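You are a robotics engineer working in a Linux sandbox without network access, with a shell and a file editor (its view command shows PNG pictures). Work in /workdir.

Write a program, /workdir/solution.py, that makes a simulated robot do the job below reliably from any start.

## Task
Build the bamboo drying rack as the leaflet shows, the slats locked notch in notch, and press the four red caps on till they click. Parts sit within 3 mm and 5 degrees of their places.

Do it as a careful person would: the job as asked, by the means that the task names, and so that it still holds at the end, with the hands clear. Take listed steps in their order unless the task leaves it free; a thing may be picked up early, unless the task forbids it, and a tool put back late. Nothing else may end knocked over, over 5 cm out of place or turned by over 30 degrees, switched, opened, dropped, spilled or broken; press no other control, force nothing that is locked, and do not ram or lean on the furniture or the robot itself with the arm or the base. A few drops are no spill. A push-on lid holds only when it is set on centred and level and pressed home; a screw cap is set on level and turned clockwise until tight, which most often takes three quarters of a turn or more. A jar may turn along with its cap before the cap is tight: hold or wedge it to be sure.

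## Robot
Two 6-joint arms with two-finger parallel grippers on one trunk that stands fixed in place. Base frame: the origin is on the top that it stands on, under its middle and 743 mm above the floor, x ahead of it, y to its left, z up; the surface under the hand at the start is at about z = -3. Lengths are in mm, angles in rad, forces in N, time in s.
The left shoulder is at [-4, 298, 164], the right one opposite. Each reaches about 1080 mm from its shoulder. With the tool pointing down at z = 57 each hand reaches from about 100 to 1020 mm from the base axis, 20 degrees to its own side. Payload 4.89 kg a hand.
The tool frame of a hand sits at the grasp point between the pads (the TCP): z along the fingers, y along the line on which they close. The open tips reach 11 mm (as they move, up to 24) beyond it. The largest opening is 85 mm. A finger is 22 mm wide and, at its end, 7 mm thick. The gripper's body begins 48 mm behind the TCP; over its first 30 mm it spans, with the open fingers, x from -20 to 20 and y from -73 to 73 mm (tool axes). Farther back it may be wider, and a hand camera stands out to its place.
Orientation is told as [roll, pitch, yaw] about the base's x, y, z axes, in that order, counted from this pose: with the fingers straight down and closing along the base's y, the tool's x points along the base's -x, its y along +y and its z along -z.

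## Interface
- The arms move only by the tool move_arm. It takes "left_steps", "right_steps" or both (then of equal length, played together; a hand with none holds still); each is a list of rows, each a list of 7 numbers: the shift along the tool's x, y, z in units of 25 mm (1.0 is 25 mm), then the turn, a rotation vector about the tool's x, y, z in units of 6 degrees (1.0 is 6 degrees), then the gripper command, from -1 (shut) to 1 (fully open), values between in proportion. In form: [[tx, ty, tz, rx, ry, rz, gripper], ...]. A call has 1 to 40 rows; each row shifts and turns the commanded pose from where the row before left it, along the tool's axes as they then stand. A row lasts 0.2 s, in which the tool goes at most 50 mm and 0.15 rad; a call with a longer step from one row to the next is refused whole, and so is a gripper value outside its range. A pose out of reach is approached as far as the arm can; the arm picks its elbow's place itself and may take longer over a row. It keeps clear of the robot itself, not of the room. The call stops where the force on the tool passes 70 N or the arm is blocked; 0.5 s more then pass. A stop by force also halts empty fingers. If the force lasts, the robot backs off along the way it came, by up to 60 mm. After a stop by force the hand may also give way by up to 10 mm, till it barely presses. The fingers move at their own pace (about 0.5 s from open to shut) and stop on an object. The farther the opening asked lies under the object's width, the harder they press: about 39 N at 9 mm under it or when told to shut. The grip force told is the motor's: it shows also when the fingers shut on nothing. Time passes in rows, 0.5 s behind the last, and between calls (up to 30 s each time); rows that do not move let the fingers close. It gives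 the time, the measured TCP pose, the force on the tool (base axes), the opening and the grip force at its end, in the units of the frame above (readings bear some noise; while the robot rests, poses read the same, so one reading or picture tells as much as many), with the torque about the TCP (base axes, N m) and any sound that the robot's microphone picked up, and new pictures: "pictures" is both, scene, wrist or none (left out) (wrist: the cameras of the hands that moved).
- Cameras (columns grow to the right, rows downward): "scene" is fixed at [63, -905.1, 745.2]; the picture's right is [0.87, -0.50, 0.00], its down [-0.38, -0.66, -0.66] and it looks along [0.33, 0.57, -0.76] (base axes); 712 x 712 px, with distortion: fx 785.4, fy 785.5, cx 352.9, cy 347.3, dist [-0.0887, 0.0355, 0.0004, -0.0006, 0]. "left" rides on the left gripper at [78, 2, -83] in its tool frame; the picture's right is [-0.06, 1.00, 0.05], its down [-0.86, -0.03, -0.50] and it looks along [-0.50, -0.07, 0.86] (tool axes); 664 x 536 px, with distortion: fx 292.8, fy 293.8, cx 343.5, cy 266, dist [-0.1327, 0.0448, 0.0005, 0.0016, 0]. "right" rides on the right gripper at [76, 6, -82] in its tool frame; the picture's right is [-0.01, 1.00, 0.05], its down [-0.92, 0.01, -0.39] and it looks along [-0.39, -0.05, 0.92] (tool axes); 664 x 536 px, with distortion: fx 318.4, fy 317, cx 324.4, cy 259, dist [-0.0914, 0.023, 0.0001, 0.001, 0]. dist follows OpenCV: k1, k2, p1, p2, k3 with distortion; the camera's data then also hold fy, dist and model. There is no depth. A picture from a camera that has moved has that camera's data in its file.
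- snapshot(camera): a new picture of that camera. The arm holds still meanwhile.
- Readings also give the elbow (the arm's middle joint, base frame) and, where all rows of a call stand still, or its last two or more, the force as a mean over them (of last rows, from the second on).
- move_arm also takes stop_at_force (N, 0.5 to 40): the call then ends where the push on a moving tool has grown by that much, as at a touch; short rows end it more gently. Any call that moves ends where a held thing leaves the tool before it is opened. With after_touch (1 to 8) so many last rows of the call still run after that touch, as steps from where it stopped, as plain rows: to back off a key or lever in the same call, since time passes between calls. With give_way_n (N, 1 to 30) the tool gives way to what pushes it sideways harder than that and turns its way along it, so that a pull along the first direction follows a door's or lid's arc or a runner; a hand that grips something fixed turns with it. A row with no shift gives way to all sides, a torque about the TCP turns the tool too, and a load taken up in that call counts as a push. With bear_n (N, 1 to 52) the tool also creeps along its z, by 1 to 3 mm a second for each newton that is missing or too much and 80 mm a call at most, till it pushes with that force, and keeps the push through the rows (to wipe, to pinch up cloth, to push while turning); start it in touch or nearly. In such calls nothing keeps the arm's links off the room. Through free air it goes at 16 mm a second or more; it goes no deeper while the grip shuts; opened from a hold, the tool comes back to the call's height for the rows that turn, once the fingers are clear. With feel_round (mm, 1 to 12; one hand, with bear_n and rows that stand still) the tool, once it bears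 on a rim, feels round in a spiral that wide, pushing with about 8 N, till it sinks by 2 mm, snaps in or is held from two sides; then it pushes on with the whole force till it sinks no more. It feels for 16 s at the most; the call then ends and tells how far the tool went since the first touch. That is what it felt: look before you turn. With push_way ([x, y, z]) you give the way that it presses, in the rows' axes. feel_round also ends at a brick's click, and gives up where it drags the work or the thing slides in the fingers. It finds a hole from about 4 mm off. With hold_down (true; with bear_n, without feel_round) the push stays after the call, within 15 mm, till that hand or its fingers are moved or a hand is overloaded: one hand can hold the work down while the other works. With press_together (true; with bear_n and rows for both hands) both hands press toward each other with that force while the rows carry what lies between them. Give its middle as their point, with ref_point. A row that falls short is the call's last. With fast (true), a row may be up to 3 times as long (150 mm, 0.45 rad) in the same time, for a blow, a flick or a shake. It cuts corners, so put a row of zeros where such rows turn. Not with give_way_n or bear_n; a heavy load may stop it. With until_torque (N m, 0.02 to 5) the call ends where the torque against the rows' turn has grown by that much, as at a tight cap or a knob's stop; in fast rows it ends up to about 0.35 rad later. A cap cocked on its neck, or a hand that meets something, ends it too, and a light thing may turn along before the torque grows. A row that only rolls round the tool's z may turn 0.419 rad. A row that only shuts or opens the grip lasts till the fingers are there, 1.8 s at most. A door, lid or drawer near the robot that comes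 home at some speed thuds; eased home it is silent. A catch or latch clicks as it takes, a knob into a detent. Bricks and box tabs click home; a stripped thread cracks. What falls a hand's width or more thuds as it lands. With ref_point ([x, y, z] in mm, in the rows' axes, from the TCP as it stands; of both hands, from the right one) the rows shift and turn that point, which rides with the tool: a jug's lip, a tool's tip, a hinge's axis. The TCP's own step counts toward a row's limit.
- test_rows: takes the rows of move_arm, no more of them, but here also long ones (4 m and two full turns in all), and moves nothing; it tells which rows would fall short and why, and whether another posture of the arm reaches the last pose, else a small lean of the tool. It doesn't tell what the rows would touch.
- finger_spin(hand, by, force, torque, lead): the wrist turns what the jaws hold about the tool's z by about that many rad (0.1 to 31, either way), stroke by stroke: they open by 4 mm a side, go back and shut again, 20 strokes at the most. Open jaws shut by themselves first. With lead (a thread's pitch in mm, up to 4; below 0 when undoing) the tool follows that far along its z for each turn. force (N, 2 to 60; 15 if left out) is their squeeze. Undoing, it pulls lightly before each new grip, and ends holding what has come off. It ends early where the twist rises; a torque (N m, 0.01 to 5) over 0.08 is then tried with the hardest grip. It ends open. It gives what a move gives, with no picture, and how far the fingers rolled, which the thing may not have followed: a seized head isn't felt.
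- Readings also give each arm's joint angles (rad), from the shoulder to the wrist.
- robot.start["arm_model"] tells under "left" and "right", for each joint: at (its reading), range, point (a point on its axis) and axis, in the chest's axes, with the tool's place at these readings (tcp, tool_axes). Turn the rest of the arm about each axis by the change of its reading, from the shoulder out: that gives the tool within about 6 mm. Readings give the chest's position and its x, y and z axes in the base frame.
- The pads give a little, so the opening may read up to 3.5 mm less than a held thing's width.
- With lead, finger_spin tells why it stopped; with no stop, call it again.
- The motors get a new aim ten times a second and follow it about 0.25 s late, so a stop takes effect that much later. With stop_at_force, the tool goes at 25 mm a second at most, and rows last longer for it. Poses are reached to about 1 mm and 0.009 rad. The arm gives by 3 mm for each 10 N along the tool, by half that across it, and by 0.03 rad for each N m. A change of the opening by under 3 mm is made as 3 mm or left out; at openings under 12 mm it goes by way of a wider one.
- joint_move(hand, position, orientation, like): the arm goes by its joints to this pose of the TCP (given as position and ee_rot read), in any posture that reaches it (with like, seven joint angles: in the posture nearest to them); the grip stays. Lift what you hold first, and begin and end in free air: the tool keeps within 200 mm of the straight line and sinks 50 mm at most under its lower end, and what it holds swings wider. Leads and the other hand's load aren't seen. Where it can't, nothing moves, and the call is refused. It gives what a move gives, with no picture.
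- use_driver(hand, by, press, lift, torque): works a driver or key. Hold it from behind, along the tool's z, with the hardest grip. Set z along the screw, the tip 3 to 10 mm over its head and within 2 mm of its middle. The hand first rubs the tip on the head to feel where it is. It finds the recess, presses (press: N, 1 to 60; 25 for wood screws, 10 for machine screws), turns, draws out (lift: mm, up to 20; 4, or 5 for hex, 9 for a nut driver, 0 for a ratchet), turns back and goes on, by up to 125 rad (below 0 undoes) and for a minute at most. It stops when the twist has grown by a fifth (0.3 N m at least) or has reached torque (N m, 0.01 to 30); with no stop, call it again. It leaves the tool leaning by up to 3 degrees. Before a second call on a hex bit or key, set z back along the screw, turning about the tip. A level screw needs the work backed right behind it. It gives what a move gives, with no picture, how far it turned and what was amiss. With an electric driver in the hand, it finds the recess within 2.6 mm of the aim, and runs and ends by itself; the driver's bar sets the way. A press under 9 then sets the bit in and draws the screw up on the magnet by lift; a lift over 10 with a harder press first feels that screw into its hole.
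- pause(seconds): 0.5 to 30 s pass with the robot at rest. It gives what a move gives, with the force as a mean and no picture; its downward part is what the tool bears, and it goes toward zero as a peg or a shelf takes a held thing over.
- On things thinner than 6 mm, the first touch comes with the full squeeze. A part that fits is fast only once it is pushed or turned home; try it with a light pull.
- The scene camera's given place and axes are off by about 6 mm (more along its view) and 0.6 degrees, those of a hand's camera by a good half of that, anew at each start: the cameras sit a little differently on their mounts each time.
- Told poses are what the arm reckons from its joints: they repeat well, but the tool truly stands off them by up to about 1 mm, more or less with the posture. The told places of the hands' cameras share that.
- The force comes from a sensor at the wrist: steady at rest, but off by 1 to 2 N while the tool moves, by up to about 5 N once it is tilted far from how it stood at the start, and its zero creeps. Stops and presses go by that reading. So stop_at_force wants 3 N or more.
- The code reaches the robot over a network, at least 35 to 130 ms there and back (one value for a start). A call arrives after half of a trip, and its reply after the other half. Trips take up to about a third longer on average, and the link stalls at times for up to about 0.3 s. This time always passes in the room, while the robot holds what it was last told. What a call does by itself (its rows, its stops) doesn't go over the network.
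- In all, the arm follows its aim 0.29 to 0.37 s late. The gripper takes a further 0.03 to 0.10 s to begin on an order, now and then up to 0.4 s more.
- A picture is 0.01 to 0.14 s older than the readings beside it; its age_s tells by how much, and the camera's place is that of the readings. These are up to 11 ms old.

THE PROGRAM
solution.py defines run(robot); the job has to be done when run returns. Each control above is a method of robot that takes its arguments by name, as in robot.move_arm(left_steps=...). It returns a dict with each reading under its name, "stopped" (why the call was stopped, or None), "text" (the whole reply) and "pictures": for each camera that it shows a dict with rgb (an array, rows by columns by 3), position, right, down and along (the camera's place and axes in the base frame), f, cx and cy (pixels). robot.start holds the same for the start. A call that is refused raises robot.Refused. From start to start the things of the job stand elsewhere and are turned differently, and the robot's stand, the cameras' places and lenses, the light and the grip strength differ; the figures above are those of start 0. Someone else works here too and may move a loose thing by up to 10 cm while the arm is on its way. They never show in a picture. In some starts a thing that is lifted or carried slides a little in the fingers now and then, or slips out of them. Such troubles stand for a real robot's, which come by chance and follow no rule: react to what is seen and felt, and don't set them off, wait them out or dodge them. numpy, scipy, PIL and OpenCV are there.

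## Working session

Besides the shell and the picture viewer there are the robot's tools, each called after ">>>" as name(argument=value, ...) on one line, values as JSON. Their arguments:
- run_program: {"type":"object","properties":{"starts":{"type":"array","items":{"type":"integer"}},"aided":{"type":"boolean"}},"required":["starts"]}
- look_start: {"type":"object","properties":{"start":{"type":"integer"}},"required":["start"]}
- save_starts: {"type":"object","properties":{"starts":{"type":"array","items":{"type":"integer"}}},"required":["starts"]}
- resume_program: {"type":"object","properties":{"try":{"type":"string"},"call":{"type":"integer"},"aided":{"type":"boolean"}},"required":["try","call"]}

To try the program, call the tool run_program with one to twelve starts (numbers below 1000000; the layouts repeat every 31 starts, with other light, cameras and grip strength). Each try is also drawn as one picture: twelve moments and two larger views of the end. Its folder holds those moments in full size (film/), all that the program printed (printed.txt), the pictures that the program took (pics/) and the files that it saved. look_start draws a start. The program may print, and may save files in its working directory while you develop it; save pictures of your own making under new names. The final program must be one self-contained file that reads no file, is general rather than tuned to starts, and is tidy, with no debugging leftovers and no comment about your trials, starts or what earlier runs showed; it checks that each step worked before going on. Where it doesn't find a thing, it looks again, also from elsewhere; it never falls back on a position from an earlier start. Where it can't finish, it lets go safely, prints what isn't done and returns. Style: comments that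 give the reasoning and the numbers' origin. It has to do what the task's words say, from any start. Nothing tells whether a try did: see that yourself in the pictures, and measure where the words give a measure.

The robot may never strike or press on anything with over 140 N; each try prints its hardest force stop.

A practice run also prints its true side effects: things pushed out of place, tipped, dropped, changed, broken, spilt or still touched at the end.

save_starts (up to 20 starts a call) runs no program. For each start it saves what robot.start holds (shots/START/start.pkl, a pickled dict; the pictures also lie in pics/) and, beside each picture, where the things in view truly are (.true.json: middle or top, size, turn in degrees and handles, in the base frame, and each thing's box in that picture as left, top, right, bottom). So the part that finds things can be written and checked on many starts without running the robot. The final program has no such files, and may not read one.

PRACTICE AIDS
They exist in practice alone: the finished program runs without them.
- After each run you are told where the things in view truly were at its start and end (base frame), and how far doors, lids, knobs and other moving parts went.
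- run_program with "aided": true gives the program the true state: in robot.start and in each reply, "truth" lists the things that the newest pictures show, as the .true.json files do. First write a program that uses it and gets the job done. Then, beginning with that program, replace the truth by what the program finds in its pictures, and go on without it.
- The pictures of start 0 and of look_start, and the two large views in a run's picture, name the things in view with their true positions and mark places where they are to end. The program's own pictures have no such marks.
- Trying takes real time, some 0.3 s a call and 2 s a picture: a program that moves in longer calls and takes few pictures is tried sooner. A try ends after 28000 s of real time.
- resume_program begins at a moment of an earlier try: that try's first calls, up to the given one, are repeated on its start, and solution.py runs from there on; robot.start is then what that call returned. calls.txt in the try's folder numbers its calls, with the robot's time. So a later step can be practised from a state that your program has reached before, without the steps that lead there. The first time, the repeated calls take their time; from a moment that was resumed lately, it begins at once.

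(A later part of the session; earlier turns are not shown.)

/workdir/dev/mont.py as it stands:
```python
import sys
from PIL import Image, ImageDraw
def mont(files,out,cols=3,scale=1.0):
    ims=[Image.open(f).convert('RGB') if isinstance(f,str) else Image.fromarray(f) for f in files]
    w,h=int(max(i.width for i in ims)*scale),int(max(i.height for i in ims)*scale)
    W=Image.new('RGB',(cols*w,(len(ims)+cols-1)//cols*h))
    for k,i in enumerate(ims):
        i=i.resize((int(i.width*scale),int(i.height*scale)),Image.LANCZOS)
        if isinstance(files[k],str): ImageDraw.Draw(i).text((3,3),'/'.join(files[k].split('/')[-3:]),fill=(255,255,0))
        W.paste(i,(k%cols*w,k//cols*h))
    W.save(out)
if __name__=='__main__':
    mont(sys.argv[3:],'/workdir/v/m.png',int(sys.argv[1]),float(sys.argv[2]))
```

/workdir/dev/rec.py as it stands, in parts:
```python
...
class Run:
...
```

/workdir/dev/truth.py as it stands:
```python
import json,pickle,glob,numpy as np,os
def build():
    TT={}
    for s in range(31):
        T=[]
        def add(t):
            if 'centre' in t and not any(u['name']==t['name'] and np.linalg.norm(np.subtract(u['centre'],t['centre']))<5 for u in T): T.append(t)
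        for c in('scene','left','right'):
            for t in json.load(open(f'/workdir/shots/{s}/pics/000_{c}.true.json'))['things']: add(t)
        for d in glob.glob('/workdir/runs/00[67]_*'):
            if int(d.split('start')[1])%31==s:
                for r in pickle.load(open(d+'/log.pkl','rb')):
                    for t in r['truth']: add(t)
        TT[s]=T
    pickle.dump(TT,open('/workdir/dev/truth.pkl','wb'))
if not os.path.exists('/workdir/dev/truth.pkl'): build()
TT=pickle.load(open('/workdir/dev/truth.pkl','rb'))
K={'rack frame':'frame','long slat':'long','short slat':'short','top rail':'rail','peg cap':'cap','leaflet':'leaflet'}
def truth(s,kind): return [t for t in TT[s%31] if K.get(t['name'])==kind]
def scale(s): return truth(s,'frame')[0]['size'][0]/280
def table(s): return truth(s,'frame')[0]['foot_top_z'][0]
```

```bash
cd /workdir && sed -n 1,400p src/d_job.py
```

```text
# ------------------------------------------------------------------ the job

COUNT = {"long": 4, "short": 4, "rail": 2, "cap": 4}
NAME = {"long": "long slat", "short": "short slat", "rail": "rail", "cap": "cap"}
TRIES = 8  # for each seat; standing up a fallen part may take several
HIGH = 350.0  # TCP height at which a hand passes over all that stands on the table (leaflets: 265)
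SURVEY_Z = 430.0  # from here a camera's 90 degrees span the table's depth
LOOK = 130.0  # TCP height over the table for a look at one part
CARRY = 78.0  # a carried part's height over the table: clear of the capped pegs, 67 at the most
TIP_GAP = 2.5  # the finger tips stay this far over a part's underside
# A bar is held this far from its middle: between two notches, so that the fingers pass between the
# slats below, and with the camera over its end.
HOLD_X = {"long": 50, "short": 40, "rail": 45, "cap": 0}
ASIDE = {"long": 40, "short": 26, "rail": 30, "cap": 14}  # so far off its seat, that end shows against the table
LEANS = np.radians([0, 12, 24])  # each step moves the wrist 55 mm, for a seat too near an arm's base
# So near its seat a part can only go home: a short slat's teeth are then between the long slats,
# and a cap is on its peg.
ENGAGED = {"long": 2.5, "short": 8.0, "rail": 2.5, "cap": 7.0}


def hold_at(x, lean, roll=0.0):
    """The tool's pose over a part's footing when it holds the part at x, leaning along and rolled across it."""
    tips = TIP_GAP + 11 * abs(np.sin(lean)) + 20 * abs(np.sin(roll))  # the opened tips span 22 x 40 mm
    return shift(x, 0, tips) @ turn(x=roll) @ turn(y=lean) @ shift(z=tip_reach(0)) @ DOWN


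# A cap is tipped over by swinging the hand from this lean to 55 degrees the other way: the camera
# leaves less room on its side.
TIPPING_HOLD = hold_at(0, np.radians(-35))


def spins(part):
    """The turns about the plumb line that leave a part the same to the fingers."""
    step = 180 if part.kind != "cap" else 90 if part.stance % 2 else 15
    return [turn(z=angle) for angle in np.radians(np.arange(0, 360, step))]


def opening_for(part, hold):
    """The opening that clears the part by 4 mm a side."""
    return 8 + (part.size[1] if part.kind == "cap" else abs(hold[:3, 1]) @ part.size)


class Job:
    def __init__(self, robot):
        self.arms = {hand: Arm(robot, hand) for hand in ("right", "left")}
        self.active = self.arms["right"]  # the arm at work
        self.frame = None
        self.seated = []  # parts in the rack, in the frame's axes
        self.loose = []  # parts seen lying about, in the base frame
        self.vacated = []  # parts as they lay before they were taken: the table is known to be bare there

    @property
    def table(self):
        return self.frame.pose[2, 3]

    @property
    def scale(self):
        return self.frame.scale

    @property
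    def rack(self):
        return [self.frame] + [part.at(self.frame.pose @ part.pose) for part in self.seated]

    def seats(self):
        """The leaflet's steps: every part at its place in the frame's axes."""
        places = ([("long", 0, y, 0) for y in LONG_SEATS] + [("short", x, 0, np.pi / 2) for x in SHORT_SEATS]
                  + [("rail", 0, y, 0) for y in (-PEG_Y, PEG_Y)]
                  + [("cap", x, y, 0) for x in (-PEG_X, PEG_X) for y in (-PEG_Y, PEG_Y)])
        return [Body(kind, flat(*np.array([x, y, SEAT_Z[kind]]) * self.scale, yaw), self.scale)
                for kind, x, y, yaw in places]

    def around(self, part):
        """All that is known to be on the table besides this part."""
        return self.rack + [other for other in self.loose if other.kind != part.kind or not other.overlaps(part)]

    # ---------------------------------------------------------- getting about

    @staticmethod
    def leave_start(arm):
        """Park a hand before the shelf's place is known. From over the table it first swings inward and
        then draws back along its forearm; from beside the table it draws back first and then swings."""
        goals = [at_height(arm.aim, HIGH)]
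        dx, dy = arm.aim[:2, 3] - arm.base
        bearing = np.arctan2(dy, dx)
        if arm.side * bearing > 0.5:
            goals += [shift(*arm.base + 210 * np.array([np.cos(angle), np.sin(angle)]), HIGH) @ turn(*rotvec(arm.aim))
                      for angle in np.linspace(bearing, 0, 6)]
        elif arm.side * bearing > -0.5:
            goals.append(turn_about([*arm.base, 0], z=-0.15 * arm.side) @ goals[0])
            spare = max(0, np.sqrt(max(0, dx ** 2 + dy ** 2 - WRIST_OFFSET ** 2)) - 200)
            goals.append(shift(*-spare * turn(z=arm.easy_yaw(goals[1]))[:3, 0]) @ goals[1])
        arm.go(*goals, at_height(arm.parking, HIGH), arm.parking)

    def other(self, arm):
        return self.arms["left" if arm.hand == "right" else "right"]

    @staticmethod
    def park(arm):
        if norm((arm.aim - arm.parking)[:3, 3]) > 5:
            arm.go(*arm.route(arm.parking))

    def use(self, arm):
        """One arm works at a time; the other waits in front of its own base."""
        self.park(self.other(arm))
        self.active = arm
        return arm

    def by_nearness(self, y):
        """The arms, the one nearer to this y first; in doubt, the one at work."""
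        return sorted(self.arms.values(), key=lambda arm: -arm.side * y - 80 * (arm is self.active))

    def reaches(self, arm, *tools):
        """Can this arm come down to these tool poses, one after the other, with 8 mm to spare?"""
        return (all(abs(arm.wrist_turn(tool)) < 2.85 and 225 < arm.wrist_radius(tool) < 880
                    and arm.berth(tool) > BERTH for tool in tools)
                and self.use(arm).can_follow(arm.route(at_height(tools[0], self.table + LOOK))
                                             + [shift(z=-8) @ tool for tool in tools]))

    # ---------------------------------------------------------- looking

    def views(self, hand, *viewpoints):
        """Pictures from those of the viewpoints (x, y, z, yaw and slant in degrees) that the arm can get to."""
        arm, pictures = self.use(self.arms[hand]), []
        for x, y, z, yaw, slant in viewpoints:
            goal = arm.viewpoint(x, y, z, *np.radians([yaw, slant]))
            goals = arm.route(goal) if arm.aim[2, 3] < 160 or arm.berth(arm.aim) < 30 else [goal]
            if arm.can_follow([arm.aim, *goals]):
                pictures.append(arm.look(*goals))
        return pictures

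    def overview(self, dx=0):
        """Pictures that show each place on the table twice or more, in a zigzag from left to right."""
        right = self.arms["right"]

        def line(*stops):
            return [(x + dx, y, SURVEY_Z, 90, slant) for x, y, slant in stops]

        pictures = self.views("left", *line((400, 170, 10), (330, 330, 10)))
        pictures += self.views("right", *line((330, 20, 10), (400, -130, 10), (330, -260, 0)))
        for y in (-260, -190):  # looking outward from well inside the table, where no shelf can be
            outward = self.views("right", *line((280, y, -35), (365, y, -35), (450, y, -35)))
            if right.shelf is None:
                right.shelf = self.arms["left"].shelf = find_shelf(outward, 0)
                say('shelf', right.shelf is not None and (right.shelf[:2, 3], np.degrees(heading(right.shelf))))  #DEV
            if right.shelf is not None:
                return pictures + outward[::2] + self.views("right", *line((400, -400, -10), (330, -500, -15)))
        return pictures + outward

    def measure(self):
        """Find the frame, the table's height, the kit's size, how the cameras sit, and the parts."""
        pictures = self.overview()
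        score, frame = max((find_frame(picture, -5, (0.93, 0.97, 1.01, 1.05, 1.09)) for picture in pictures[:5]),
                           key=lambda found: found[0])
        if score < 0.8:
            raise Trouble("no frame in view")
        x, y = frame.pose[:2, 3]
        close = []
        for hand, side in (("right", -1), ("left", 1)):
            close += self.views(hand, (x + 20, y - 20 * side, 300, 90 * side, 12), (x - 10, y, 280, 0, 12),
                                (x + 20, y + 60 * side, 260, -90 * side, 25))
        frame, errors = calibrate(frame, pictures + close, dict.fromkeys(self.arms, np.eye(4)), 10)
        say('calibrated', frame.pose[:3, 3], frame.match, score, len(pictures), len(close))  #DEV
        if frame.match < 0.65:
            raise Trouble("the pictures don't agree on the frame's place")

        # Pictures give the table's height to a few mm, a touch inside the frame to half a mm.
        arm = self.active
        arm.asked = 0
        arm.go(upright(x, y, frame.pose[2, 3] + LOOK, -np.pi / 2))
        arm.move([at_height(arm.aim, frame.pose[2, 3] + tip_reach(0) + 12)], pace=5, stop_at_force=6)
        table = self.touch(arm, 26, 4)
        arm.go(at_height(arm.aim, table + LOOK))
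        arm.asked = OPEN
        if abs(table - frame.pose[2, 3]) > 8:
            raise Trouble("the table isn't felt where the pictures show it")
        self.frame, errors = calibrate(frame.at(at_height(frame.pose, table)), pictures + close, errors, 0.3)
        say('calibrated', self.frame.pose[:3, 3], self.frame.match, self.scale)  #DEV
        for hand, error in errors.items():
            self.arms[hand].mount_error = error
        self.take_stock(pictures)

    @staticmethod
    def touch(arm, depth, force):
        """Lower the shut fingers till they bear on something; gives its height."""
        arm.feel(shift(z=-depth) @ arm.aim, force)
        return arm.tool[2, 3] - tip_reach(0)

    def take_stock(self, pictures):
        """Find the parts that aren't in the rack yet. One counts only if two pictures show it at the same
        place, which rules out those printed on the leaflet. Any that may have fallen gets a closer look."""
        def confirmed(part, views):
            return sum(shows(view, part, self.around(part)) for view in views) > 1

        untouched = not self.vacated
        self.loose = [part for part in self.loose if confirmed(part, pictures)]
        for kind in COUNT:
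            def missing():
                return COUNT[kind] > sum(part.kind == kind for part in self.seated + self.loose)

            known = self.rack + self.loose
            seen = sightings(pictures, kind, self.table, self.scale, known) if missing() else []
            parts = [identify(guess, pictures, self.table, known) for guess in seen]
            for g, p in list(zip(seen, parts))[:0 if untouched else 3]: say('  sighted', kind, g.middle, g.match, '->', p.middle, p.stance, p.all.round().astype(int).tolist(), getattr(p, 'ratios', ''))  #DEV
            for part in distinct((guess.match + part.match, part) for guess, part in zip(seen, parts)):
                if not missing() or part.match < 0.4 or any(other.overlaps(part) for other in self.loose):
                    continue
                views = pictures
                if not (untouched and part.stance == 0 and self.lies_flat(part)):
                    part, views = self.inspect(part, pictures)
                if confirmed(part, views):
                    self.loose.append(part)
                    say('  found', kind, part.middle, part.stance, part.match)  #DEV

    def inspect(self, part, overview):
        """Look at a part from close by and from several sides. Gives it as it lies, and the pictures."""
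        pictures, known = [], self.rack + self.loose
        for arm in self.by_nearness(part.middle[1]):
            for yaw in np.radians([-110, -55, 0, 55, 110] if len(pictures) < 3 else []):
                tools = [upright(*part.middle + LOOK * UP, yaw) @ shift(back) for back in (35, -10, 70)]
                tool = next((tool for tool in tools if self.reaches(arm, tool)), None)
                if tool is not None:
                    pictures.append(arm.look(*arm.route(tool)))
        if len(pictures) < 3:
            pictures += overview
        guess = triangulate(part.at(part.pose @ part.footing()), part.middle + SURVEY_Z * UP, pictures,
                            [votes(picture, part.kind, known) for picture in pictures], self.table)
        part = identify(guess, pictures, self.table, known)
        say('  inspected', len(pictures), part.kind, guess.middle, guess.match, '->', part.middle, part.stance, np.degrees(np.arcsin((part.pose @ part.footing())[2, :2])), part.all.round().astype(int).tolist(), getattr(part, 'ratios', ''))  #DEV
        dump(pictures[-1], [part, *known])  #DEV
        return part, pictures

    def track_frame(self, pictures, others=(), guess=None):
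        """Fit the rack to the pictures and keep its place. Gives the fit, or None if it isn't there."""
        guess = guess or self.frame
        frame = fit(guess, pictures, [10, 10, 0.3, 0.002, 0.002, 0.05], others, 8, riders=self.seated)
        say('  frame', untwist(inverse(self.frame.pose) @ frame.pose) * MR, frame.match)  #DEV
        dump(pictures[-1], [frame, *others] + [p.at(frame.pose @ p.pose) for p in self.seated])  #DEV
        if frame.match < 0.55:
            return None
        self.frame = self.frame.at(flat(*frame.pose[:2, 3], self.table, heading(frame.pose)))
        return frame

    def locate_frame(self, pictures, others=()):
        """Find the rack in pictures from high up, wherever it has been moved to."""
        if self.track_frame(pictures, others):
            return True
        colours = {"frame"} | {part.kind for part in self.seated if part.kind == "rail"}
        found = [find_frame(picture, self.table, [self.scale], colours, others) for picture in pictures[:5]]
        for _, guess in sorted(found, key=lambda entry: -entry[0]):
            if np.cos(heading(guess.pose) - heading(self.frame.pose)) < 0:
                guess.pose = guess.pose @ turn(z=np.pi)
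            if self.track_frame(pictures, others, guess):
                return True
        return False

    def seek_frame(self, arm):
        """Rise with the part in hand and look for the rack."""
        y = self.frame.pose[1, 3]
        for goal in (at_height(arm.aim, HIGH), upright(LANE, y - 90, HIGH, 0), upright(LANE, y + 90, HIGH, 0)):
            goals = arm.route(goal)
            if arm.can_follow(goals) and self.locate_frame([arm.look(*goals)], [arm.load]):
                return
        raise Trouble("the frame isn't in view")

    # ---------------------------------------------------------- planning

    def usual_hold(self, arm, kind, lean):
        """The hold for building. It leans at least enough to put the camera 4 mm short of the bar's
        end: the end face is then hidden, and the end shows as a single edge."""
        x = HOLD_X[kind] * self.scale
        overhang = 0 if kind == "cap" else x + arm.mount[0, 3] + 4 - SIZE[kind][0] * self.scale / 2
        return hold_at(-x, max(lean, overhang / (tip_reach(0) - arm.mount[2, 3])))

    def room(self, arm, part, hold):
        """The least gap between the hand, opened round the part, and the things around it."""
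        tool, y = part.pose @ hold, opening_for(part, hold) / 2
        fingers = apply(tool, [(x, side * out, z) for x in (-11, -4, 4, 11) for side in (-1, 1)
                               for out, z in ((y, 23), (y + 7.5, 23), (y + 13, 8), (y + 17, -15), (y + 25, -30))])
        centres, radii = arm.balls(tool)
        points, radii = np.r_[fingers, centres], np.r_[np.zeros(len(fingers)), radii]
        return min((points[:, 2] - radii).min() - self.table + 1, *(other.gap(points, radii) for other in self.around(part)))

    def hover(self, seat):
        """Where a part is held for the last look: over its seat, and a little aside."""
        return at_height(self.frame.pose @ seat.pose @ shift(ASIDE[seat.kind] * self.scale), self.table + CARRY)

    def top_of(self, seat, lean):
        """The tool's pose when its shut tips, or their lower edge, touch the middle of a seated part."""
        return (self.frame.pose @ seat.pose @ shift(z=seat.size[2]) @ turn(y=lean)
                @ shift(-10 * np.sign(lean), 0, tip_reach(0)) @ DOWN)

    def facing(self, arm, seat, lean):
        """The seat, turned the way round in which this arm can best fill it; None if it can't."""
        hold = self.usual_hold(arm, seat.kind, lean)

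        def cost(turned):
            tool = self.frame.pose @ turned.pose @ hold
            blind = norm((tool @ arm.mount)[:2, 3] - self.frame.pose[:2, 3]) / 15  # a camera outside the frame
            return abs(arm.wrist_turn(tool)) + blind * (seat.kind == "cap")

        for turned in sorted((seat.at(seat.pose @ spin) for spin in spins(seat)), key=cost):
            if self.reaches(arm, self.hover(turned) @ hold, self.frame.pose @ turned.pose @ hold, self.top_of(turned, lean)):
                return turned
        return None

    def plan(self, part, seat, lean):
        """The arm that can both take the part and seat it, and which way round for each; or None."""
        for arm in self.by_nearness(0.7 * part.pose[1, 3] + 0.3 * (self.frame.pose @ seat.pose)[1, 3]):
            hold = self.usual_hold(arm, part.kind, lean)

            def cost(turned):
                # Keep the camera, or the wrist of a leaning hand, on the robot's side, off the leaflet.
                away = abs(heading(turned.pose @ hold @ DOWN))
                return abs(away - np.pi / 2 * (lean > 0)) + max(0, 3 - self.room(arm, turned, hold))

            parts = sorted((part.at(part.pose @ spin) for spin in spins(part)), key=cost)
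            taken = next((turned for turned in parts
                          if self.room(arm, turned, hold) > 0 and self.reaches(arm, turned.pose @ hold)), None)
            seated = taken and self.facing(arm, seat, lean)
            if seated:
                return arm, taken, seated
        return None

    def any_hold(self, part):
        """Some arm and hold for a part that lies awkwardly: as near its middle and as upright as can be."""
        footing, options = part.footing(), []
        reach, height = max(3, part.size[0] / 2 - 10), abs(footing[:3, 2]) @ part.size
        for arm, spin, x, lean, roll in itertools.product(
                self.arms.values(), spins(part), np.linspace(-reach, reach, 3 if part.kind == "cap" else 15),
                np.radians(range(-14, 36, 7)), np.radians([0] if part.kind == "cap" else range(-20, 21, 10))):
            grip = hold_at(x, lean, roll)
            hold = footing @ spin @ grip
            tool = part.pose @ hold
            radius = arm.wrist_radius(tool)
            if apply(grip, [0, 0, tip_reach(0)])[2] < height - 4 and 240 < radius < 880:
                cost = (abs(x) / 10 + 20 * np.arccos(min(1, -tool[2, 2])) + 30 * abs(roll) + abs(heading(tool @ DOWN))
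                        + radius / 60 + 2 * max(0, 280 - radius) + max(0, 3 * BERTH - arm.berth(tool))
                        + 20 * max(0, 3 - self.room(arm, part, hold)))
                options.append((cost, arm, hold))
        for _, arm, hold in sorted(options, key=lambda option: option[0]):
            if self.reaches(arm, part.pose @ hold):
                say('  any hold', arm.hand, part.kind, part.stance, part.middle, untwist(inverse(footing) @ hold @ DOWN)[:3], np.degrees(np.arcsin((inverse(footing) @ hold)[:2, 2])), 'berth', arm.berth(part.pose @ hold), 'room', self.room(arm, part, hold))  #DEV
                return arm, hold
        raise Trouble("neither arm reaches the part")

    def landing(self, arm, part, hold, quarters=None, suits=bool):
        """The part as this arm can lay it down with this hold, in a stance and in a way that suits,
        where a part at least about as long has lain; None if there is no such place."""
        yaw = arm.yaw(part.pose @ hold)
        for aside, left in itertools.product((0, 20, -20), self.vacated):
            spot = left.pose @ left.footing() @ shift(y=aside)
            laid = [part.at(spot @ spin @ inverse(part.footing(quarters))) for spin in spins(part)]
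            free = min(other.gap(np.linspace(*laid[0].ends, 21)) for other in self.rack + self.loose)
            if left.size[0] > part.size[0] - 15 and free > part.size[1] / 2 + 10:
                for there in sorted(laid, key=lambda there: abs(arm.yaw(there.pose @ hold) - yaw)):
                    if self.room(arm, there, hold) > 0 and self.reaches(arm, there.pose @ hold) and suits(there):
                        return there
        return None

    def round_the_rack(self, arm, goal):
        """A way for a cap that skirts the rack on its far side: one that fell through the slats would be lost."""
        start, goal = at_height(arm.aim, goal[2, 3]), goal
        caps = [(pose @ arm.held.pose)[:2, 3] - self.frame.pose[:2, 3] for pose in (start, goal)]
        bearings = [np.arctan2(y, x) for x, y in caps]
        lean, goals = turn(z=-arm.yaw(goal)) @ turn(*rotvec(goal)), [start]
        for share in np.linspace(0, 1, 2 + int(abs(bearings[1] - bearings[0]) / 0.2))[:-1]:
            outward = turn(z=np.interp(share, (0, 1), bearings))[:3, 0]
            reach = 1 / max(abs(outward @ self.frame.pose[:3, :2]) / (self.frame.size[:2] / 2 + 25))
            pose = turn(z=np.interp(share, (0, 1), (arm.yaw(start), arm.yaw(goal)))) @ lean
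            place = self.frame.pose[:3, 3] + reach * outward - (pose @ arm.held.pose)[:3, 3]
            goals.append(at_height(shift(*place) @ pose, goal[2, 3]))
        return goals + [goal] if arm.can_follow(goals + [goal]) else arm.route(goal)

    # ---------------------------------------------------------- handling a part

    def refind(self, part, picture, reach):
        """The part where this picture shows it, within `reach` px of where it was thought to be."""
        others, axes = self.around(part), abs(part.footing()[:3, :3])
        slack = np.r_[axes @ [reach, reach, 0.3], axes @ [0.001, 0.001, 0.001 if part.kind == "cap" else 0.05]]
        seen = fit(part, [picture], slack, others, reach)
        share = colour_share(seen, picture, others)
        say('  part', untwist(inverse(part.pose) @ seen.pose) * MR, seen.match, share, seen.spread[0])  #DEV
        dump(picture, [seen])  #DEV
        if seen.match < 0.55 or share[0] < 0.5:
            raise Trouble("the part isn't where it was")
        return seen

    def close_on(self, arm, part, hold):
        """Advance the opened fingers over the part and shut them."""
        tool = part.pose @ hold
        arm.move([tool @ shift(z=-20), tool], pace=2, stop_at_force=6)
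        if norm((arm.tool - tool)[:3, 3]) > 3:
            raise Trouble("the fingers met something beside the part")
        arm.grip(0)
        across = hold[:3, 1] if part.kind == "cap" else hold[:3, 1].round()
        width = part.size[1] if part.kind == "cap" else abs(across) @ part.size
        if abs(arm.opening - width) > 2.8:
            raise Trouble(f"the fingers shut to {arm.opening:.0f} mm, not to the part's {width:.0f}")
        # The pads square the part up and centre it; along them it stays as it lay.
        held = part.at(twist(untwist(inverse(arm.tool) @ tool) * [1, 0, 1, 0, 1, 0]) @ inverse(hold))
```

```bash
cd /workdir && sed -n 401,900p src/d_job.py
```

```text
        held.pose = turn_about(held.middle, *np.cross(across @ hold[:3, :3], [0, 1, 0])) @ held.pose
        arm.held = held.at(shift(y=-held.middle[1]) @ held.pose)

    def pick(self, arm, part, hold):
        """Look at the part from above and again from close by, then take it."""
        self.use(arm).asked = OPEN
        part = self.refind(part, arm.look(*arm.route(at_height(part.pose @ hold, self.table + LOOK))), 8)
        arm.asked = opening_for(part, hold)
        part = self.refind(part, arm.look(part.pose @ hold @ shift(z=-24), pace=25), 3)
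        self.close_on(arm, part, hold)
        self.loose = self.around(part)[len(self.rack):]
        if self.lies_flat(part):
            self.vacated.append(part)

    def lies_flat(self, part):
        footing = part.pose @ part.footing()
        return abs(footing[2, 3] - self.table) < 2.5 and footing[2, 2] > 0.99

    @staticmethod
    def let_go(arm):
        """Open just enough to clear the part, so as not to push its neighbours, and draw back."""
        arm.held = None
        arm.grip(arm.opening + 7.5)
        arm.go(arm.aim @ shift(z=-30), pace=10)

    def set_down(self, arm, there, lift=CARRY):
        """Carry the held part to a free place, feel for the table and let go."""
        tool = there.pose @ inverse(arm.held.pose)
        arm.go(*arm.route(shift(z=lift) @ tool), pace=30)
        if not arm.move([shift(z=10) @ tool], pace=5, stop_at_force=5):
            arm.feel(shift(z=-2) @ tool, 5)
        say('  set down', there.middle, there.stance, arm.tool[2, 3] - tool[2, 3])  #DEV
        if arm.tool[2, 3] - tool[2, 3] > 6:
            self.vacated = [left for left in self.vacated if left.gap([there.middle]) > 20]
            raise Trouble("the part met something on its way down to the table")
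        self.let_go(arm)
        self.loose.append(there)

    def relocate(self, part, suits=bool):
        """Move the part to a free place that suits, and give it as it lies there; None if there is none."""
        arm, hold = self.any_hold(part)
        self.loose.remove(part)
        there = self.landing(arm, part, hold, suits=suits)
        if there:
            self.pick(arm, part, hold)
            self.set_down(arm, there)
        else:
            self.loose.append(part)
        return there

    # ---------------------------------------------------------- righting a fallen part

    def meetings(self, giver, bar, hold):
        """Ways to pass the bar on with a quarter turn toward upright: its pose in the air, the other
        hand's hold and its place afterwards. Each hand leans 45 degrees toward its own side."""
        taker = self.other(giver)
        x = apply(hold, [0, 0, tip_reach(0)])[0]
        x -= np.copysign(80 * self.scale, x)  # the hands are 75 wide
        for step, spin in itertools.product({1: (-1,), 2: (-1, 1), 3: (1,)}[bar.stance], spins(bar)):
            new_hold = bar.footing(bar.stance + step) @ shift(x) @ spin @ hold_at(0, 0)
            there = self.landing(taker, bar, new_hold, bar.stance + step)
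            if not there:
                continue
            ys = sorted(range(-240, 241, 60), key=lambda y: abs(y - there.middle[1]))
            for y, yaw in itertools.product(ys, np.radians([0, 180, 25, 205, -25, 155])):
                aloft = bar.at(flat(LANE + 15, y, self.table + CARRY, yaw) @ inverse(bar.footing(bar.stance + step / 2)))
                if (giver.side * (aloft.pose @ hold)[1, 2] < 0 and giver.berth(aloft.pose @ hold) > 3 * BERTH
                        and self.reaches(taker, aloft.pose @ new_hold @ shift(z=-50), aloft.pose @ new_hold)):
                    yield aloft, new_hold, there

    def roll_over(self, bar):
        """Give a bar a quarter turn about its length. One hand can't: it would have to lie on the table."""
        giver, hold = self.any_hold(bar)
        taker = self.other(giver)
        self.loose.remove(bar)
        for aloft, new_hold, there in list(self.meetings(giver, bar, hold)):
            if self.reaches(giver, aloft.pose @ hold, aloft.pose @ hold @ shift(z=-50)):
                break
        else:
            raise Trouble("the hands find no place to turn the part over")
        say('  hand over', aloft.middle, np.degrees(heading(aloft.pose @ hold @ DOWN)), np.degrees(heading(aloft.pose @ new_hold @ DOWN)), there.middle)  #DEV
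        self.pick(giver, bar, hold)
        self.check_hold(giver, giver.look(*giver.route(aloft.pose @ inverse(giver.held.pose)), pace=30))
        taker.asked = opening_for(bar, new_hold) + 12  # the arms disagree by up to 2 mm
        taker.go(*taker.route(giver.load.pose @ new_hold @ shift(z=-50)))
        self.close_on(taker, giver.load, new_hold)
        self.let_go(giver)
        giver.go(giver.aim @ shift(z=-20))
        self.set_down(self.use(taker), there)

    def tipping(self, cap):
        """The arm, the cap as it faces that arm and as it lies afterwards, for a quarter turn on the spot."""
        for arm, spin in itertools.product(self.by_nearness(cap.middle[1]), spins(cap)):
            before = cap.at(cap.pose @ spin)
            if before.stance == 3 or not self.lies_flat(before):
                continue
            after = cap.at(before.pose @ before.footing() @ inverse(before.footing(before.stance - 1)))
            hold = before.footing() @ TIPPING_HOLD
            tools = before.pose @ hold, after.pose @ hold, after.pose @ hold @ shift(z=-30)
            # So low a hand has to stay short of the leaflet and of the pots on the left.
            x, y, z = np.concatenate([arm.balls(tool)[0][4:] for tool in tools]).T
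            if ((x < 350 + 0.7 * z).all() and (z > np.where(y > 150, 110, 0)).all()
                    and min(self.room(arm, before, hold), self.room(arm, after, shift(z=2) @ hold)) > 0
                    and self.reaches(arm, *tools)):
                return arm, before, after
        return None

    def tip_over(self, cap):
        """Give a cap a quarter turn toward upright, or first move it to where there is room for that."""
        plan = self.tipping(cap)
        if plan:
            arm, before, after = plan
            say('  tipping', arm.hand, before.stance, before.middle, np.degrees(heading(before.pose @ before.footing())))  #DEV
            self.pick(arm, before, before.footing() @ TIPPING_HOLD)
            self.set_down(arm, after, lift=20)
        elif not self.relocate(cap, self.tipping):
            raise Trouble("there is no room to stand the cap up")

    def tidy(self):
        """Stand up on the table every part that has fallen over or lies on something, the topmost first."""
        while strays := [part for part in self.loose if part.stance or not self.lies_flat(part)]:
            part = max(strays, key=lambda stray: stray.middle[2])
            if part.stance:
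                (self.tip_over if part.kind == "cap" else self.roll_over)(part)
            elif not self.relocate(part):
                raise Trouble("there is no free place for a fallen part")

    # ---------------------------------------------------------- building

    def check_hold(self, arm, picture):
        """Measure how the part lies in the fingers now: it may slide between the pads and pivot about them."""
        part = arm.load
        slack = [[3, 0.5, 0.5], [0.001] * 3] if part.kind == "cap" else [[10, 1, 1.5], [0.003, 0.1, 0.01]]
        seen = fit(part, [picture], (slack @ abs(arm.held.pose[:3, :3].round())).ravel(), reach=24,
                   pivot=apply(inverse(arm.held.pose), [0, 0, tip_reach(0) - 7]))
        say('  held', untwist(inverse(part.pose) @ seen.pose) * MR, seen.match, seen.spread * MR, arm.opening)  #DEV
        if seen.match < 0.5 or seen.spread[0] > 1.5:
            raise Trouble("the part doesn't lie in the fingers as it was taken")
        arm.held = seen.at(inverse(arm.tool) @ seen.pose)

    def line_up(self, arm, seat, lean):
        """Bring the held part over the mouth of its seat. Part and frame are measured in the same
        picture, so that the errors in the camera's and the arm's poses drop out."""
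        for _ in range(3):
            goal = self.hover(seat) @ inverse(arm.held.pose)
            skirt = seat.kind == "cap" and norm((goal - arm.aim)[:2, 3]) > 40
            picture = arm.look(*(self.round_the_rack(arm, goal) if skirt else arm.route(goal)), pace=30)
            self.check_hold(arm, picture)
            frame = self.track_frame([picture], [arm.load])
            if frame:
                break
            self.seek_frame(arm)
            if not self.reaches(arm, self.frame.pose @ seat.pose @ inverse(arm.held.pose), self.top_of(seat, lean)):
                raise Trouble("the frame has been moved out of this hold's reach")
        else:
            raise Trouble("the frame can't be made out from close by")
        depth = (MOUTH_Z[seat.kind] - SEAT_Z[seat.kind]) * self.scale
        goal = shift(z=depth + 4) @ frame.pose @ seat.pose @ inverse(arm.held.pose)
        arm.go(at_height(goal, arm.aim[2, 3]))
        arm.trim(goal)

    def insert(self, arm, seat):
        """Lower the lined-up part into its seat. Gives whether it went in; if not, it is lifted out again."""
        kind, target, above = seat.kind, self.frame.pose @ seat.pose, arm.aim
        grip_point = [inverse(arm.held.pose)[0, 3], 0, 0]

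        def height():
            return apply(arm.load.pose, grip_point)[2] - target[2, 3]

        for _ in range(1 if kind == "rail" else 3):
            arm.feel(shift(z=-height() - 3.5) @ arm.aim, 10)
            say('  inserted', height(), arm.reading('force'))  #DEV
            if height() < ENGAGED[kind] * self.scale:
                break
            if kind == "cap":
                arm.bear_down(10, STILL, feel_round=5)
            else:
                # A slat caught by one end pivots in the fingers, till its other end rests on the floor
                # of its pocket (or, for a short one, on the long slats, 10 mm up). The hand is left
                # higher than halfway if it is the near end that is caught. Move away from that end.
                near_end = height() > (8.0 if kind == "long" else 12.3) * self.scale
                arm.move([shift(*(1.4 if near_end else -1.4) * target[:3, 0]) @ arm.aim], pace=0.7)
        if -2.2 < height() < ENGAGED[kind] * self.scale:
            return True
        arm.go(at_height(arm.aim, above[2, 3]), pace=3)
        return False

    def choose(self, seat):
        """The arm, the part, the seat as that arm faces it, and how far the hand has to lean."""
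        parts = sorted((part for part in self.loose if part.kind == seat.kind),
                       key=lambda part: norm(part.middle - apply(self.frame.pose, seat.middle)))
        if not parts:
            raise Trouble("no such part is in view")
        for lean in LEANS:
            if not any(self.facing(arm, seat, lean) for arm in self.by_nearness(parts[0].middle[1])):
                continue
            for part in parts:
                if plan := self.plan(part, seat, lean):
                    return *plan, lean
            # Too near an arm's base or the shelf for the usual hold: move it somewhere better first.
            part = self.relocate(parts[0], lambda there: self.plan(there, seat, lean))
            if plan := part and self.plan(part, seat, lean):
                return *plan, lean
        raise Trouble("neither arm reaches both the part and its seat")

    def bring(self, seat):
        """Take a part of the seat's kind, put it in and press it home."""
        arm, part, seat, lean = self.choose(seat)
        say(seat.kind, arm.hand, part.pose[:2, 3], np.degrees(heading(part.pose)), np.degrees(heading(self.frame.pose @ seat.pose)), lean, arm.berth(part.pose @ self.usual_hold(arm, part.kind, lean)))  #DEV
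        arm.clicked = False
        self.pick(arm, part, self.usual_hold(arm, part.kind, lean))
        for _ in range(3):
            self.line_up(arm, seat, lean)
            if self.insert(arm, seat):
                self.let_go(arm)
                return self.press(arm, seat, lean)
        raise Trouble("the part doesn't go into its seat")

    def press(self, arm, seat, lean):
        """Press the part home with the shut fingers, and feel that it stands at the right height."""
        top = self.top_of(seat, lean)
        arm.asked = 0
        arm.go(*arm.route(at_height(top, max(arm.aim[2, 3], top[2, 3] + 16))), pace=20, still=STILL)
        arm.feel(shift(z=-6) @ top, 15)
        proud = arm.tool[2, 3] - top[2, 3]
        say('  proud', proud, arm.reading('force'))  #DEV
        for force in (25, 38, 52):  # push fits take up to 45 N
            if -2.5 < proud < 8 and (proud > 2 or seat.kind == "cap" and not arm.clicked):
                arm.bear_down(force, 10)
                proud = arm.tool[2, 3] - top[2, 3]
                say('  pressed', proud, arm.reading('force'))  #DEV
        arm.go(shift(z=20) @ arm.aim, pace=10)
        arm.asked = OPEN
        if abs(proud) > 2.5:
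            raise Trouble(f"the part stands {proud:.0f} mm off its seat's height")
        picture = arm.look(at_height(arm.aim, self.table + LOOK + 10))
        self.seated.append(seat)
        self.track_frame([picture])

    # ---------------------------------------------------------- the whole

    def free_hands(self):
        """After trouble: lift the hands clear, the empty one first, and set down what the other holds."""
        for arm in sorted(self.arms.values(), key=lambda arm: bool(arm.held)):
            if arm.held and not self.other(arm).held and float(self.robot.pause(seconds=0.5)[f"{arm.hand}_gripper_width"]) > 5:
                hold = inverse(arm.held.pose)
                there = self.landing(arm, arm.load, hold, arm.held.at(DOWN @ arm.held.pose).stance)
                if not there:
                    raise Trouble("there is no free place for the part in hand")
                self.set_down(arm, there)
            elif arm.asked == 0:
                self.let_go(arm)
            elif arm.asked < OPEN and arm.aim[2, 3] < LOOK:
                arm.go(arm.aim @ shift(z=-30), pace=10)
            if arm.aim[2, 3] < LOOK:
                arm.go(at_height(arm.aim, LOOK), pace=20)
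            arm.asked = OPEN

    def install(self, seat):
        for attempt in range(TRIES):
            try:
                if attempt:
                    self.free_hands()
                    pictures = self.overview((-35, 0, 35)[attempt % 3])
                    self.locate_frame(pictures)
                    self.take_stock(pictures)
                self.tidy()
                return self.bring(seat)
            except Trouble as trouble:
                print(f"{NAME[seat.kind]}: {trouble}")
                say('TROUBLE', trouble)  #DEV
        raise Trouble(f"a {NAME[seat.kind]} isn't in after {TRIES} tries")

    def build(self):
        for arm in self.arms.values():
            self.leave_start(arm)
        try:
            self.measure()
        except Trouble as trouble:
            print(f"{trouble}; looking again")
            self.free_hands()
            self.measure()
        for seat in self.seats():
            self.install(seat)

    def report(self):
        left = {kind: COUNT[kind] - sum(part.kind == kind for part in self.seated) for kind in COUNT}
        if any(left.values()):
            print("Not done. Still to fit: " + ", ".join(f"{n} x {NAME[kind]}" for kind, n in left.items() if n))
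        else:
            print("The rack is built and its four caps are pressed on.")


def run(robot):
    robot = Recorder(robot)  #DEV
    job = Job(robot)
    JOB[:] = [job]  #DEV
    for step in (job.build, job.free_hands, lambda: job.park(job.use(job.active))):
        try:
            step()
        except Trouble as trouble:
            print(f"Stopped: {trouble}")
        except Exception as e:  #DEV
            import traceback; say(traceback.format_exc()); print('CRASH', repr(e))  #DEV
    job.report()
    robot.close()  #DEV
```

```bash
cd /workdir && cat dev/ed.py dev/ev.sh dev/rec.py dev/calls.py dev/t13.py; ls dev runs
```

```text
def sub(f,a,b):
    f={'G':'a_geometry','V':'b_vision','A':'c_arm','J':'d_job','Z':'z_dev'}[f];f=f'/workdir/src/{f}.py'
    s=open(f).read();assert s.count(a)==1,(f,s.count(a),a);open(f,'w').write(s.replace(a,b))
def block(f,a,b,new):
    f={'G':'a_geometry','V':'b_vision','A':'c_arm','J':'d_job','Z':'z_dev'}[f];f=f'/workdir/src/{f}.py'
    s=open(f).read();assert s.count(a)==1,(a,s.count(a));i=s.index(a);j=s.index(b,i+1);open(f,'w').write(s[:i]+new+s[j:])
#!/bin/bash
# events of a run
for r in "$@"; do echo "== $r"; grep -E "DROP|TROUBLE|left the tool|leant|inspected|any hold|hand over|tipping|set down|passed its|blocked|Error|drag" /workdir/runs/$r/say.txt | sed 's/; the commanded pose is now the measured one//; s/stopped in row/row/' | grep -v "TROUBLE the part has slipped" | cut -c1-210; done
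from lib import *
from PIL import Image
class Run:
    def __init__(s,d):
        if not d.startswith('/'): d=sorted(glob.glob('/workdir/runs/'+(d if '_' in d else '*_start'+d)))[-1]
        s.d=d;s.calls={};s.fits={};f=open(d+'/rec.pkl','rb')
        while True:
            try:x=pickle.load(f)
            except Exception:break
            if x[0]=='call':s.calls[x[1]]=x[2:]
            else:s.fits.setdefault(x[1],[]).append(x[2:])
        s.err={};s.png={}
        for h in('left','right','scene'):
            F=sorted(glob.glob(d+f'/pics/*_{h}.png'),key=lambda f:int(f.split('/')[-1].split('_')[0]))
            s.png.update(zip([(n,h) for n,c in s.calls.items() if h in c[2].get('pictures',{})],F))
        for n,v in s.fits.items():
            h,pose,_=v[0]
            if h not in s.err and s.calls[n][2].get('pictures'): s.err[h]=inverse(s.pic(n).told)@pose
    def rgb(s,n,h): return np.array(Image.open(s.png[n,h]).convert('RGB'))
    def pic(s,n,h=None):
        r=s.calls[n][2];h=h or [k for k in r['pictures'] if k!='scene'][0]
        return Picture(dict(r['pictures'][h],rgb=s.rgb(n,h)),h,toolpose(r,h),r[h+'_gripper_width'],s.err.get(h,np.eye(4)))
    def bodies(s,n,i=-1): return [Body(*b) for b in s.fits[n][i][2]] if n in s.fits else []
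    def im(s,n,z=1.):
        B=s.bodies(n);im=draw(s.pic(n),B,2,B,mask=False);cv2.putText(im,str(n),(20,70),0,2,(255,255,255),4);return im
if __name__=='__main__':
    R=Run(sys.argv[1]);N=[int(a) for a in sys.argv[2:]];c=1 if len(N)==1 else 2 if len(N) in(2,4) else 3
    show([R.im(n) for n in N],c,{1:.7,2:.55,3:.4}[c])
from rec import *
R=Run(sys.argv[1])
for n in range(int(sys.argv[2]),int(sys.argv[3])+1):
    if n not in R.calls: break
    name,k,r=R.calls[n]
    if name=='test_rows': continue
    h='left' if 'left_steps' in k else 'right'
    print(n,name,h,len(k.get(h+'_steps',[])),{a:b for a,b in k.items() if 'steps' not in a and a!='pictures'},'t',r['t'],np.round(r[h+'_position'],1),np.round(r[h+'_ee_rot'],2),'F',np.round(r[h+'_force'],1),'w',r[h+'_gripper_width'],'g',r[h+'_grasp_force'],r.get('heard') or '',(r.get('stopped') or '')[:90])
from t12 import *
ims=[]
for run,n,sc in (('017_start32',638,.94),('017_start35',478,.953),('016_start61',466,1.045),('016_start61',428,1.045),('016_start33',486,1.06),('017_start35',459,.953)):
    R=Run(run);p=pics(R,[n])[0]
    cap=Body('cap',p.tool@inverse(hold_at(0,0)),sc)
    c=p.project(cap.middle).astype(int)
    im=draw(p,[cap],5,crop=(c[0]-45,c[1]-45,c[0]+45,c[1]+45));ims.append((255*(im/255)**.6).astype('uint8'))
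show(ims,3)
R=Run('017_start39')
for n in (288,289,290): print(R.calls[n][2]['stopped'], np.sum(list(R.calls[n][1].values())[0],0))
dev:
base.py
calls.py
collect.py
colours.py
e1.py
e2.py
e3.py
e4.py
e5.py
e6.py
e7.py
ed.py
ev.sh
explore1.py
jt.py
lib.py
mont.py
ortho.py
rec.py
t1.py
t10.py
t11.py
t12.py
t13.py
t2.py
t3.py
t4.py
t5.py
t6.py
t7.py
t8.py
t9.py
truth.pkl
truth.py

runs:
003_start0
004_start0
005_start0
005_start3
006_start13
006_start15
006_start24
007_start62
007_start63
007_start68
007_start70
007_start71
007_start79
007_start82
007_start83
007_start88
007_start90
007_start91
007_start92
008_start1
009_start1
009_start2
009_start4
010_start1
010_start2
010_start4
010_start5
011_start2
012_start1
012_start2
012_start4
012_start5
013_start0
013_start10
013_start13
013_start3
013_start6
013_start7
013_start8
013_start9
014_start106
014_start107
014_start113
014_start117
014_start120
014_start93
014_start94
014_start96
015_start0
016_start32
016_start33
016_start35
016_start39
016_start46
016_start48
016_start59
016_start61
017_start32
017_start35
017_start39
017_start59
```

```bash
cd /workdir/dev && cat t12.py lib.py; python3 calls.py 017_start39 280 296; python3 - <<'E'
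from rec import *
R=Run('017_start39')
for n in range(284,292):
    name,k,r=R.calls[n]
    if name!='move_arm': continue
    h='left' if 'left_steps' in k else 'right'
    rows=np.array(k[h+'_steps'])
    print(n,h,len(rows),(rows[:,:3].sum(0)*25).round(1),r['stopped'])
print(R.calls[290][2]['text'])
E
```

```text
from rec import *
def setup(R,upto):
    """pictures of the overview that ends at call upto, with the job's frame"""
    J=Job.__new__(Job);J.loose=[];J.vacated=[];J.seated=[]
    return J
def pics(R,ns):
    out=[];grey={}
    first=[n for n in sorted(R.calls) if n>0 and R.calls[n][2].get('pictures')]
    for n in first:
        h=[k for k in R.calls[n][2]['pictures']][0]
        if h not in grey: grey[h]=R.pic(n).grey
        if len(grey)==2: break
    for n in ns:
        r=R.calls[n][2];h=[k for k in r['pictures']][0]
        out.append(Picture(dict(r['pictures'][h],rgb=R.rgb(n,h)),h,toolpose(r,h),r[h+'_gripper_width'],R.err.get(h,np.eye(4)),grey[h]))
    return out
if __name__=='__main__':
    R=Run(sys.argv[1]);N=[n for n in sorted(R.calls) if n>0 and R.calls[n][2].get('pictures')]
    fr=[(n,Body(*v[-1][2][0]),v[-1][2]) for n,v in sorted(R.fits.items()) if v[-1][2][0][0]=='frame']
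    P=pics(R,N[:15]);f0=fr[0][1];f0.pose=flat(*f0.pose[:3,3],heading(f0.pose))
    f,R.err=calibrate(f0,P,{h:R.err.get(h,np.eye(4)) for h in('left','right')},0.3);print(f.match)
    J=setup(R,0);J.frame=f;P=P[:9]
    if len(sys.argv)>2:
        n=int(sys.argv[2]);_,f,B=[x for x in fr if x[0]==n][0];J.frame=f
        J.seated=[Body(k,inverse(f.pose)@p,s) for k,p,s in B[1:]];P=pics(R,[m for m in N if m<=n][-10:])
    J.inspect=lambda part,ov:(print('INSPECT'),(part,ov))[1]
    t=time.time();J.take_stock(P);print(time.time()-t)
import glob,pickle,sys,time
sys.path.insert(0,'/workdir/dev')
for f in sorted(glob.glob('/workdir/src/[a-z]_*.py')): exec(compile(open(f).read(),f,'exec'))
import truth as TR
from mont import mont
np.set_printoptions(precision=2,suppress=True,linewidth=200)
def toolpose(r,h):
    T=np.eye(4);T[:3,:3]=Rotation.from_euler('xyz',r[h+'_ee_rot']).as_matrix();T[:3,3]=r[h+'_position'];return T@DOWN
def loadpics(d):
    return [Picture(c,h,toolpose(r,h),r[h+'_gripper_width'],np.eye(4)) for r in pickle.load(open(d+'/log.pkl','rb'))[1:] if 't' in r for h,c in r.get('pictures',{}).items() if h!='scene']
def draw(p,bodies,z=2,others=(),crop=None,mask=True):
    im=(255*(p.rgb/255)**0.8)
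    if mask: im[~p.clear]=im[~p.clear]*0.8+[0,0,50]
    im=cv2.resize(im.clip(0,255).astype('uint8'),None,fx=z,fy=z,interpolation=cv2.INTER_CUBIC)
    for b in bodies:
        pts,n,ag=outline(b,p,[o for o in others if o is not b])
        if not len(pts): continue
        px=p.project(pts);m,f=find_edges(p,px,n,2)
        for q,a,ok in zip(px,ag,f&(abs(m)<1)):
            cv2.circle(im,tuple(int(round(((c+.5)*z-.5)*16)) for c in q),14,((0,255,255) if a else (0,0,255)) if ok else (255,0,0),-1,cv2.LINE_AA,4)
    if crop: im=im[crop[1]*z:crop[3]*z,crop[0]*z:crop[2]*z]
    return np.ascontiguousarray(im)
def show(ims,cols=2,scale=1): mont(ims,'/workdir/v/m.png',cols,scale)
COL=sorted(glob.glob('/workdir/runs/00[67]_*'))
def sn(d): return int(d.rstrip('/').split('start')[1])
284 move_arm right 20 {} t 542.5 [ 372.9 -237.8  128.5] [-0.   -0.    0.01] F [-0.1  0.8  0.4] w 85.3 g 0.0  
285 move_arm right 7 {} t 544.8 [ 373.4 -238.    48.5] [-0.   -0.    0.01] F [-0.7  0.3 -0.2] w 19.1 g 0.0  
286 move_arm right 12 {'stop_at_force': 6} t 548.1 [ 373.5 -238.    24.6] [-0.   -0.    0.01] F [-0.9  0.5 -0.2] w 19.1 g 0.0  
287 move_arm right 3 {} t 549.6 [ 373.5 -238.    24.6] [-0.   -0.    0.01] F [-1.  -0.1  1.7] w 11.5 g 30.7  
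288 move_arm right 12 {} t 552.8 [ 319.5 -193.1   97.7] [ 0.78 -0.    0.  ] F [-1.4  3.2 -0.2] w 11.5 g 30.2  
289 move_arm left 27 {} t 559.0 [ 244.9 -130.2  133.2] [-0.79 -0.01  0.  ] F [-0.3 -1.  -0.3] w 35.3 g 0.1  
290 move_arm left 25 {'stop_at_force': 6} t 564.8 [ 246.  -165.4   97.8] [-0.78 -0.01  0.  ] F [-0.5 -0.8 -0.4] w 35.3 g 0.1  
291 move_arm left 3 {} t 566.1 [ 246.  -144.7  119. ] [-0.78 -0.01  0.  ] F [-0.2 -0.8 -0.6] w 35.3 g 0.1  
292 move_arm left 1 {} t 567.0 [ 242.4 -143.2  119.4] [-0.79 -0.01 -0.01] F [-0.2 -0.5 -0.6] w 35.3 g 0.1  
293 move_arm left 1 {} t 568.0 [ 242.5 -143.   130.3] [-0.79 -0.01 -0.01] F [-0.5 -1.1 -1.1] w 35.3 g 0.1  
294 move_arm left 27 {} t 574.1 [298.4 381.8 558.3] [-0.01 -0.   -0.  ] F [-0.1  0.1  0.1] w 85.3 g 0.1  
295 move_arm right 19 {} t 578.7 [ 300.4 -380.5  558.4] [ 0. -0.  0.] F [-0.4  0.7 -0.3] w 11.5 g 30.5  
284 right 20 [-74.5 141.8 431.2] None
285 right 7 [ 0.2  0.1 79.5] None
286 right 12 [ 0. -0. 24.] None
287 right 3 [-0. -0.  0.] None
288 right 12 [ 53.6  41.7 -59.5] None
289 left 27 [  60.6 -162.1  478.6] None
290 left 25 [-0.  0. 50.] None
291 left 3 [  0.   0. -30.] None
t: 564.8
left_position: [246.0, -165.4, 97.8]
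left_ee_rot: [-0.783, -0.009, 0.0]
left_force: [-0.5, -0.8, -0.4]
left_ft_torque: [-0.02, -0.05, 0.07]
left_gripper_width: 35.3
left_grasp_force: 0.1
left_joint angles: [0.852, 0.407, 0.0, 2.241, 3.297, 1.093, 1.012]
left_elbow: [165.0, 289.0, 554.2]
right_position: [319.5, -193.1, 97.7]
right_ee_rot: [0.784, -0.003, 0.002]
right_force: [-1.3, 3.4, -0.2]
right_ft_torque: [-0.25, -0.11, -0.16]
right_gripper_width: 11.5
right_grasp_force: 31.1
right_joint angles: [-0.318, -0.391, 0.0, 2.681, 1.991, 0.834, -0.436]
right_elbow: [-91.1, -363.1, 557.0]
left joints allow a turn about the tool's z of: [4.014, -1.92]
chest position: [0.0, 0.0, 163.9]
chest axes: [[1.0, 0.0, 0.0], [0.0, 1.0, 0.0], [0.0, 0.0, 1.0]]
```

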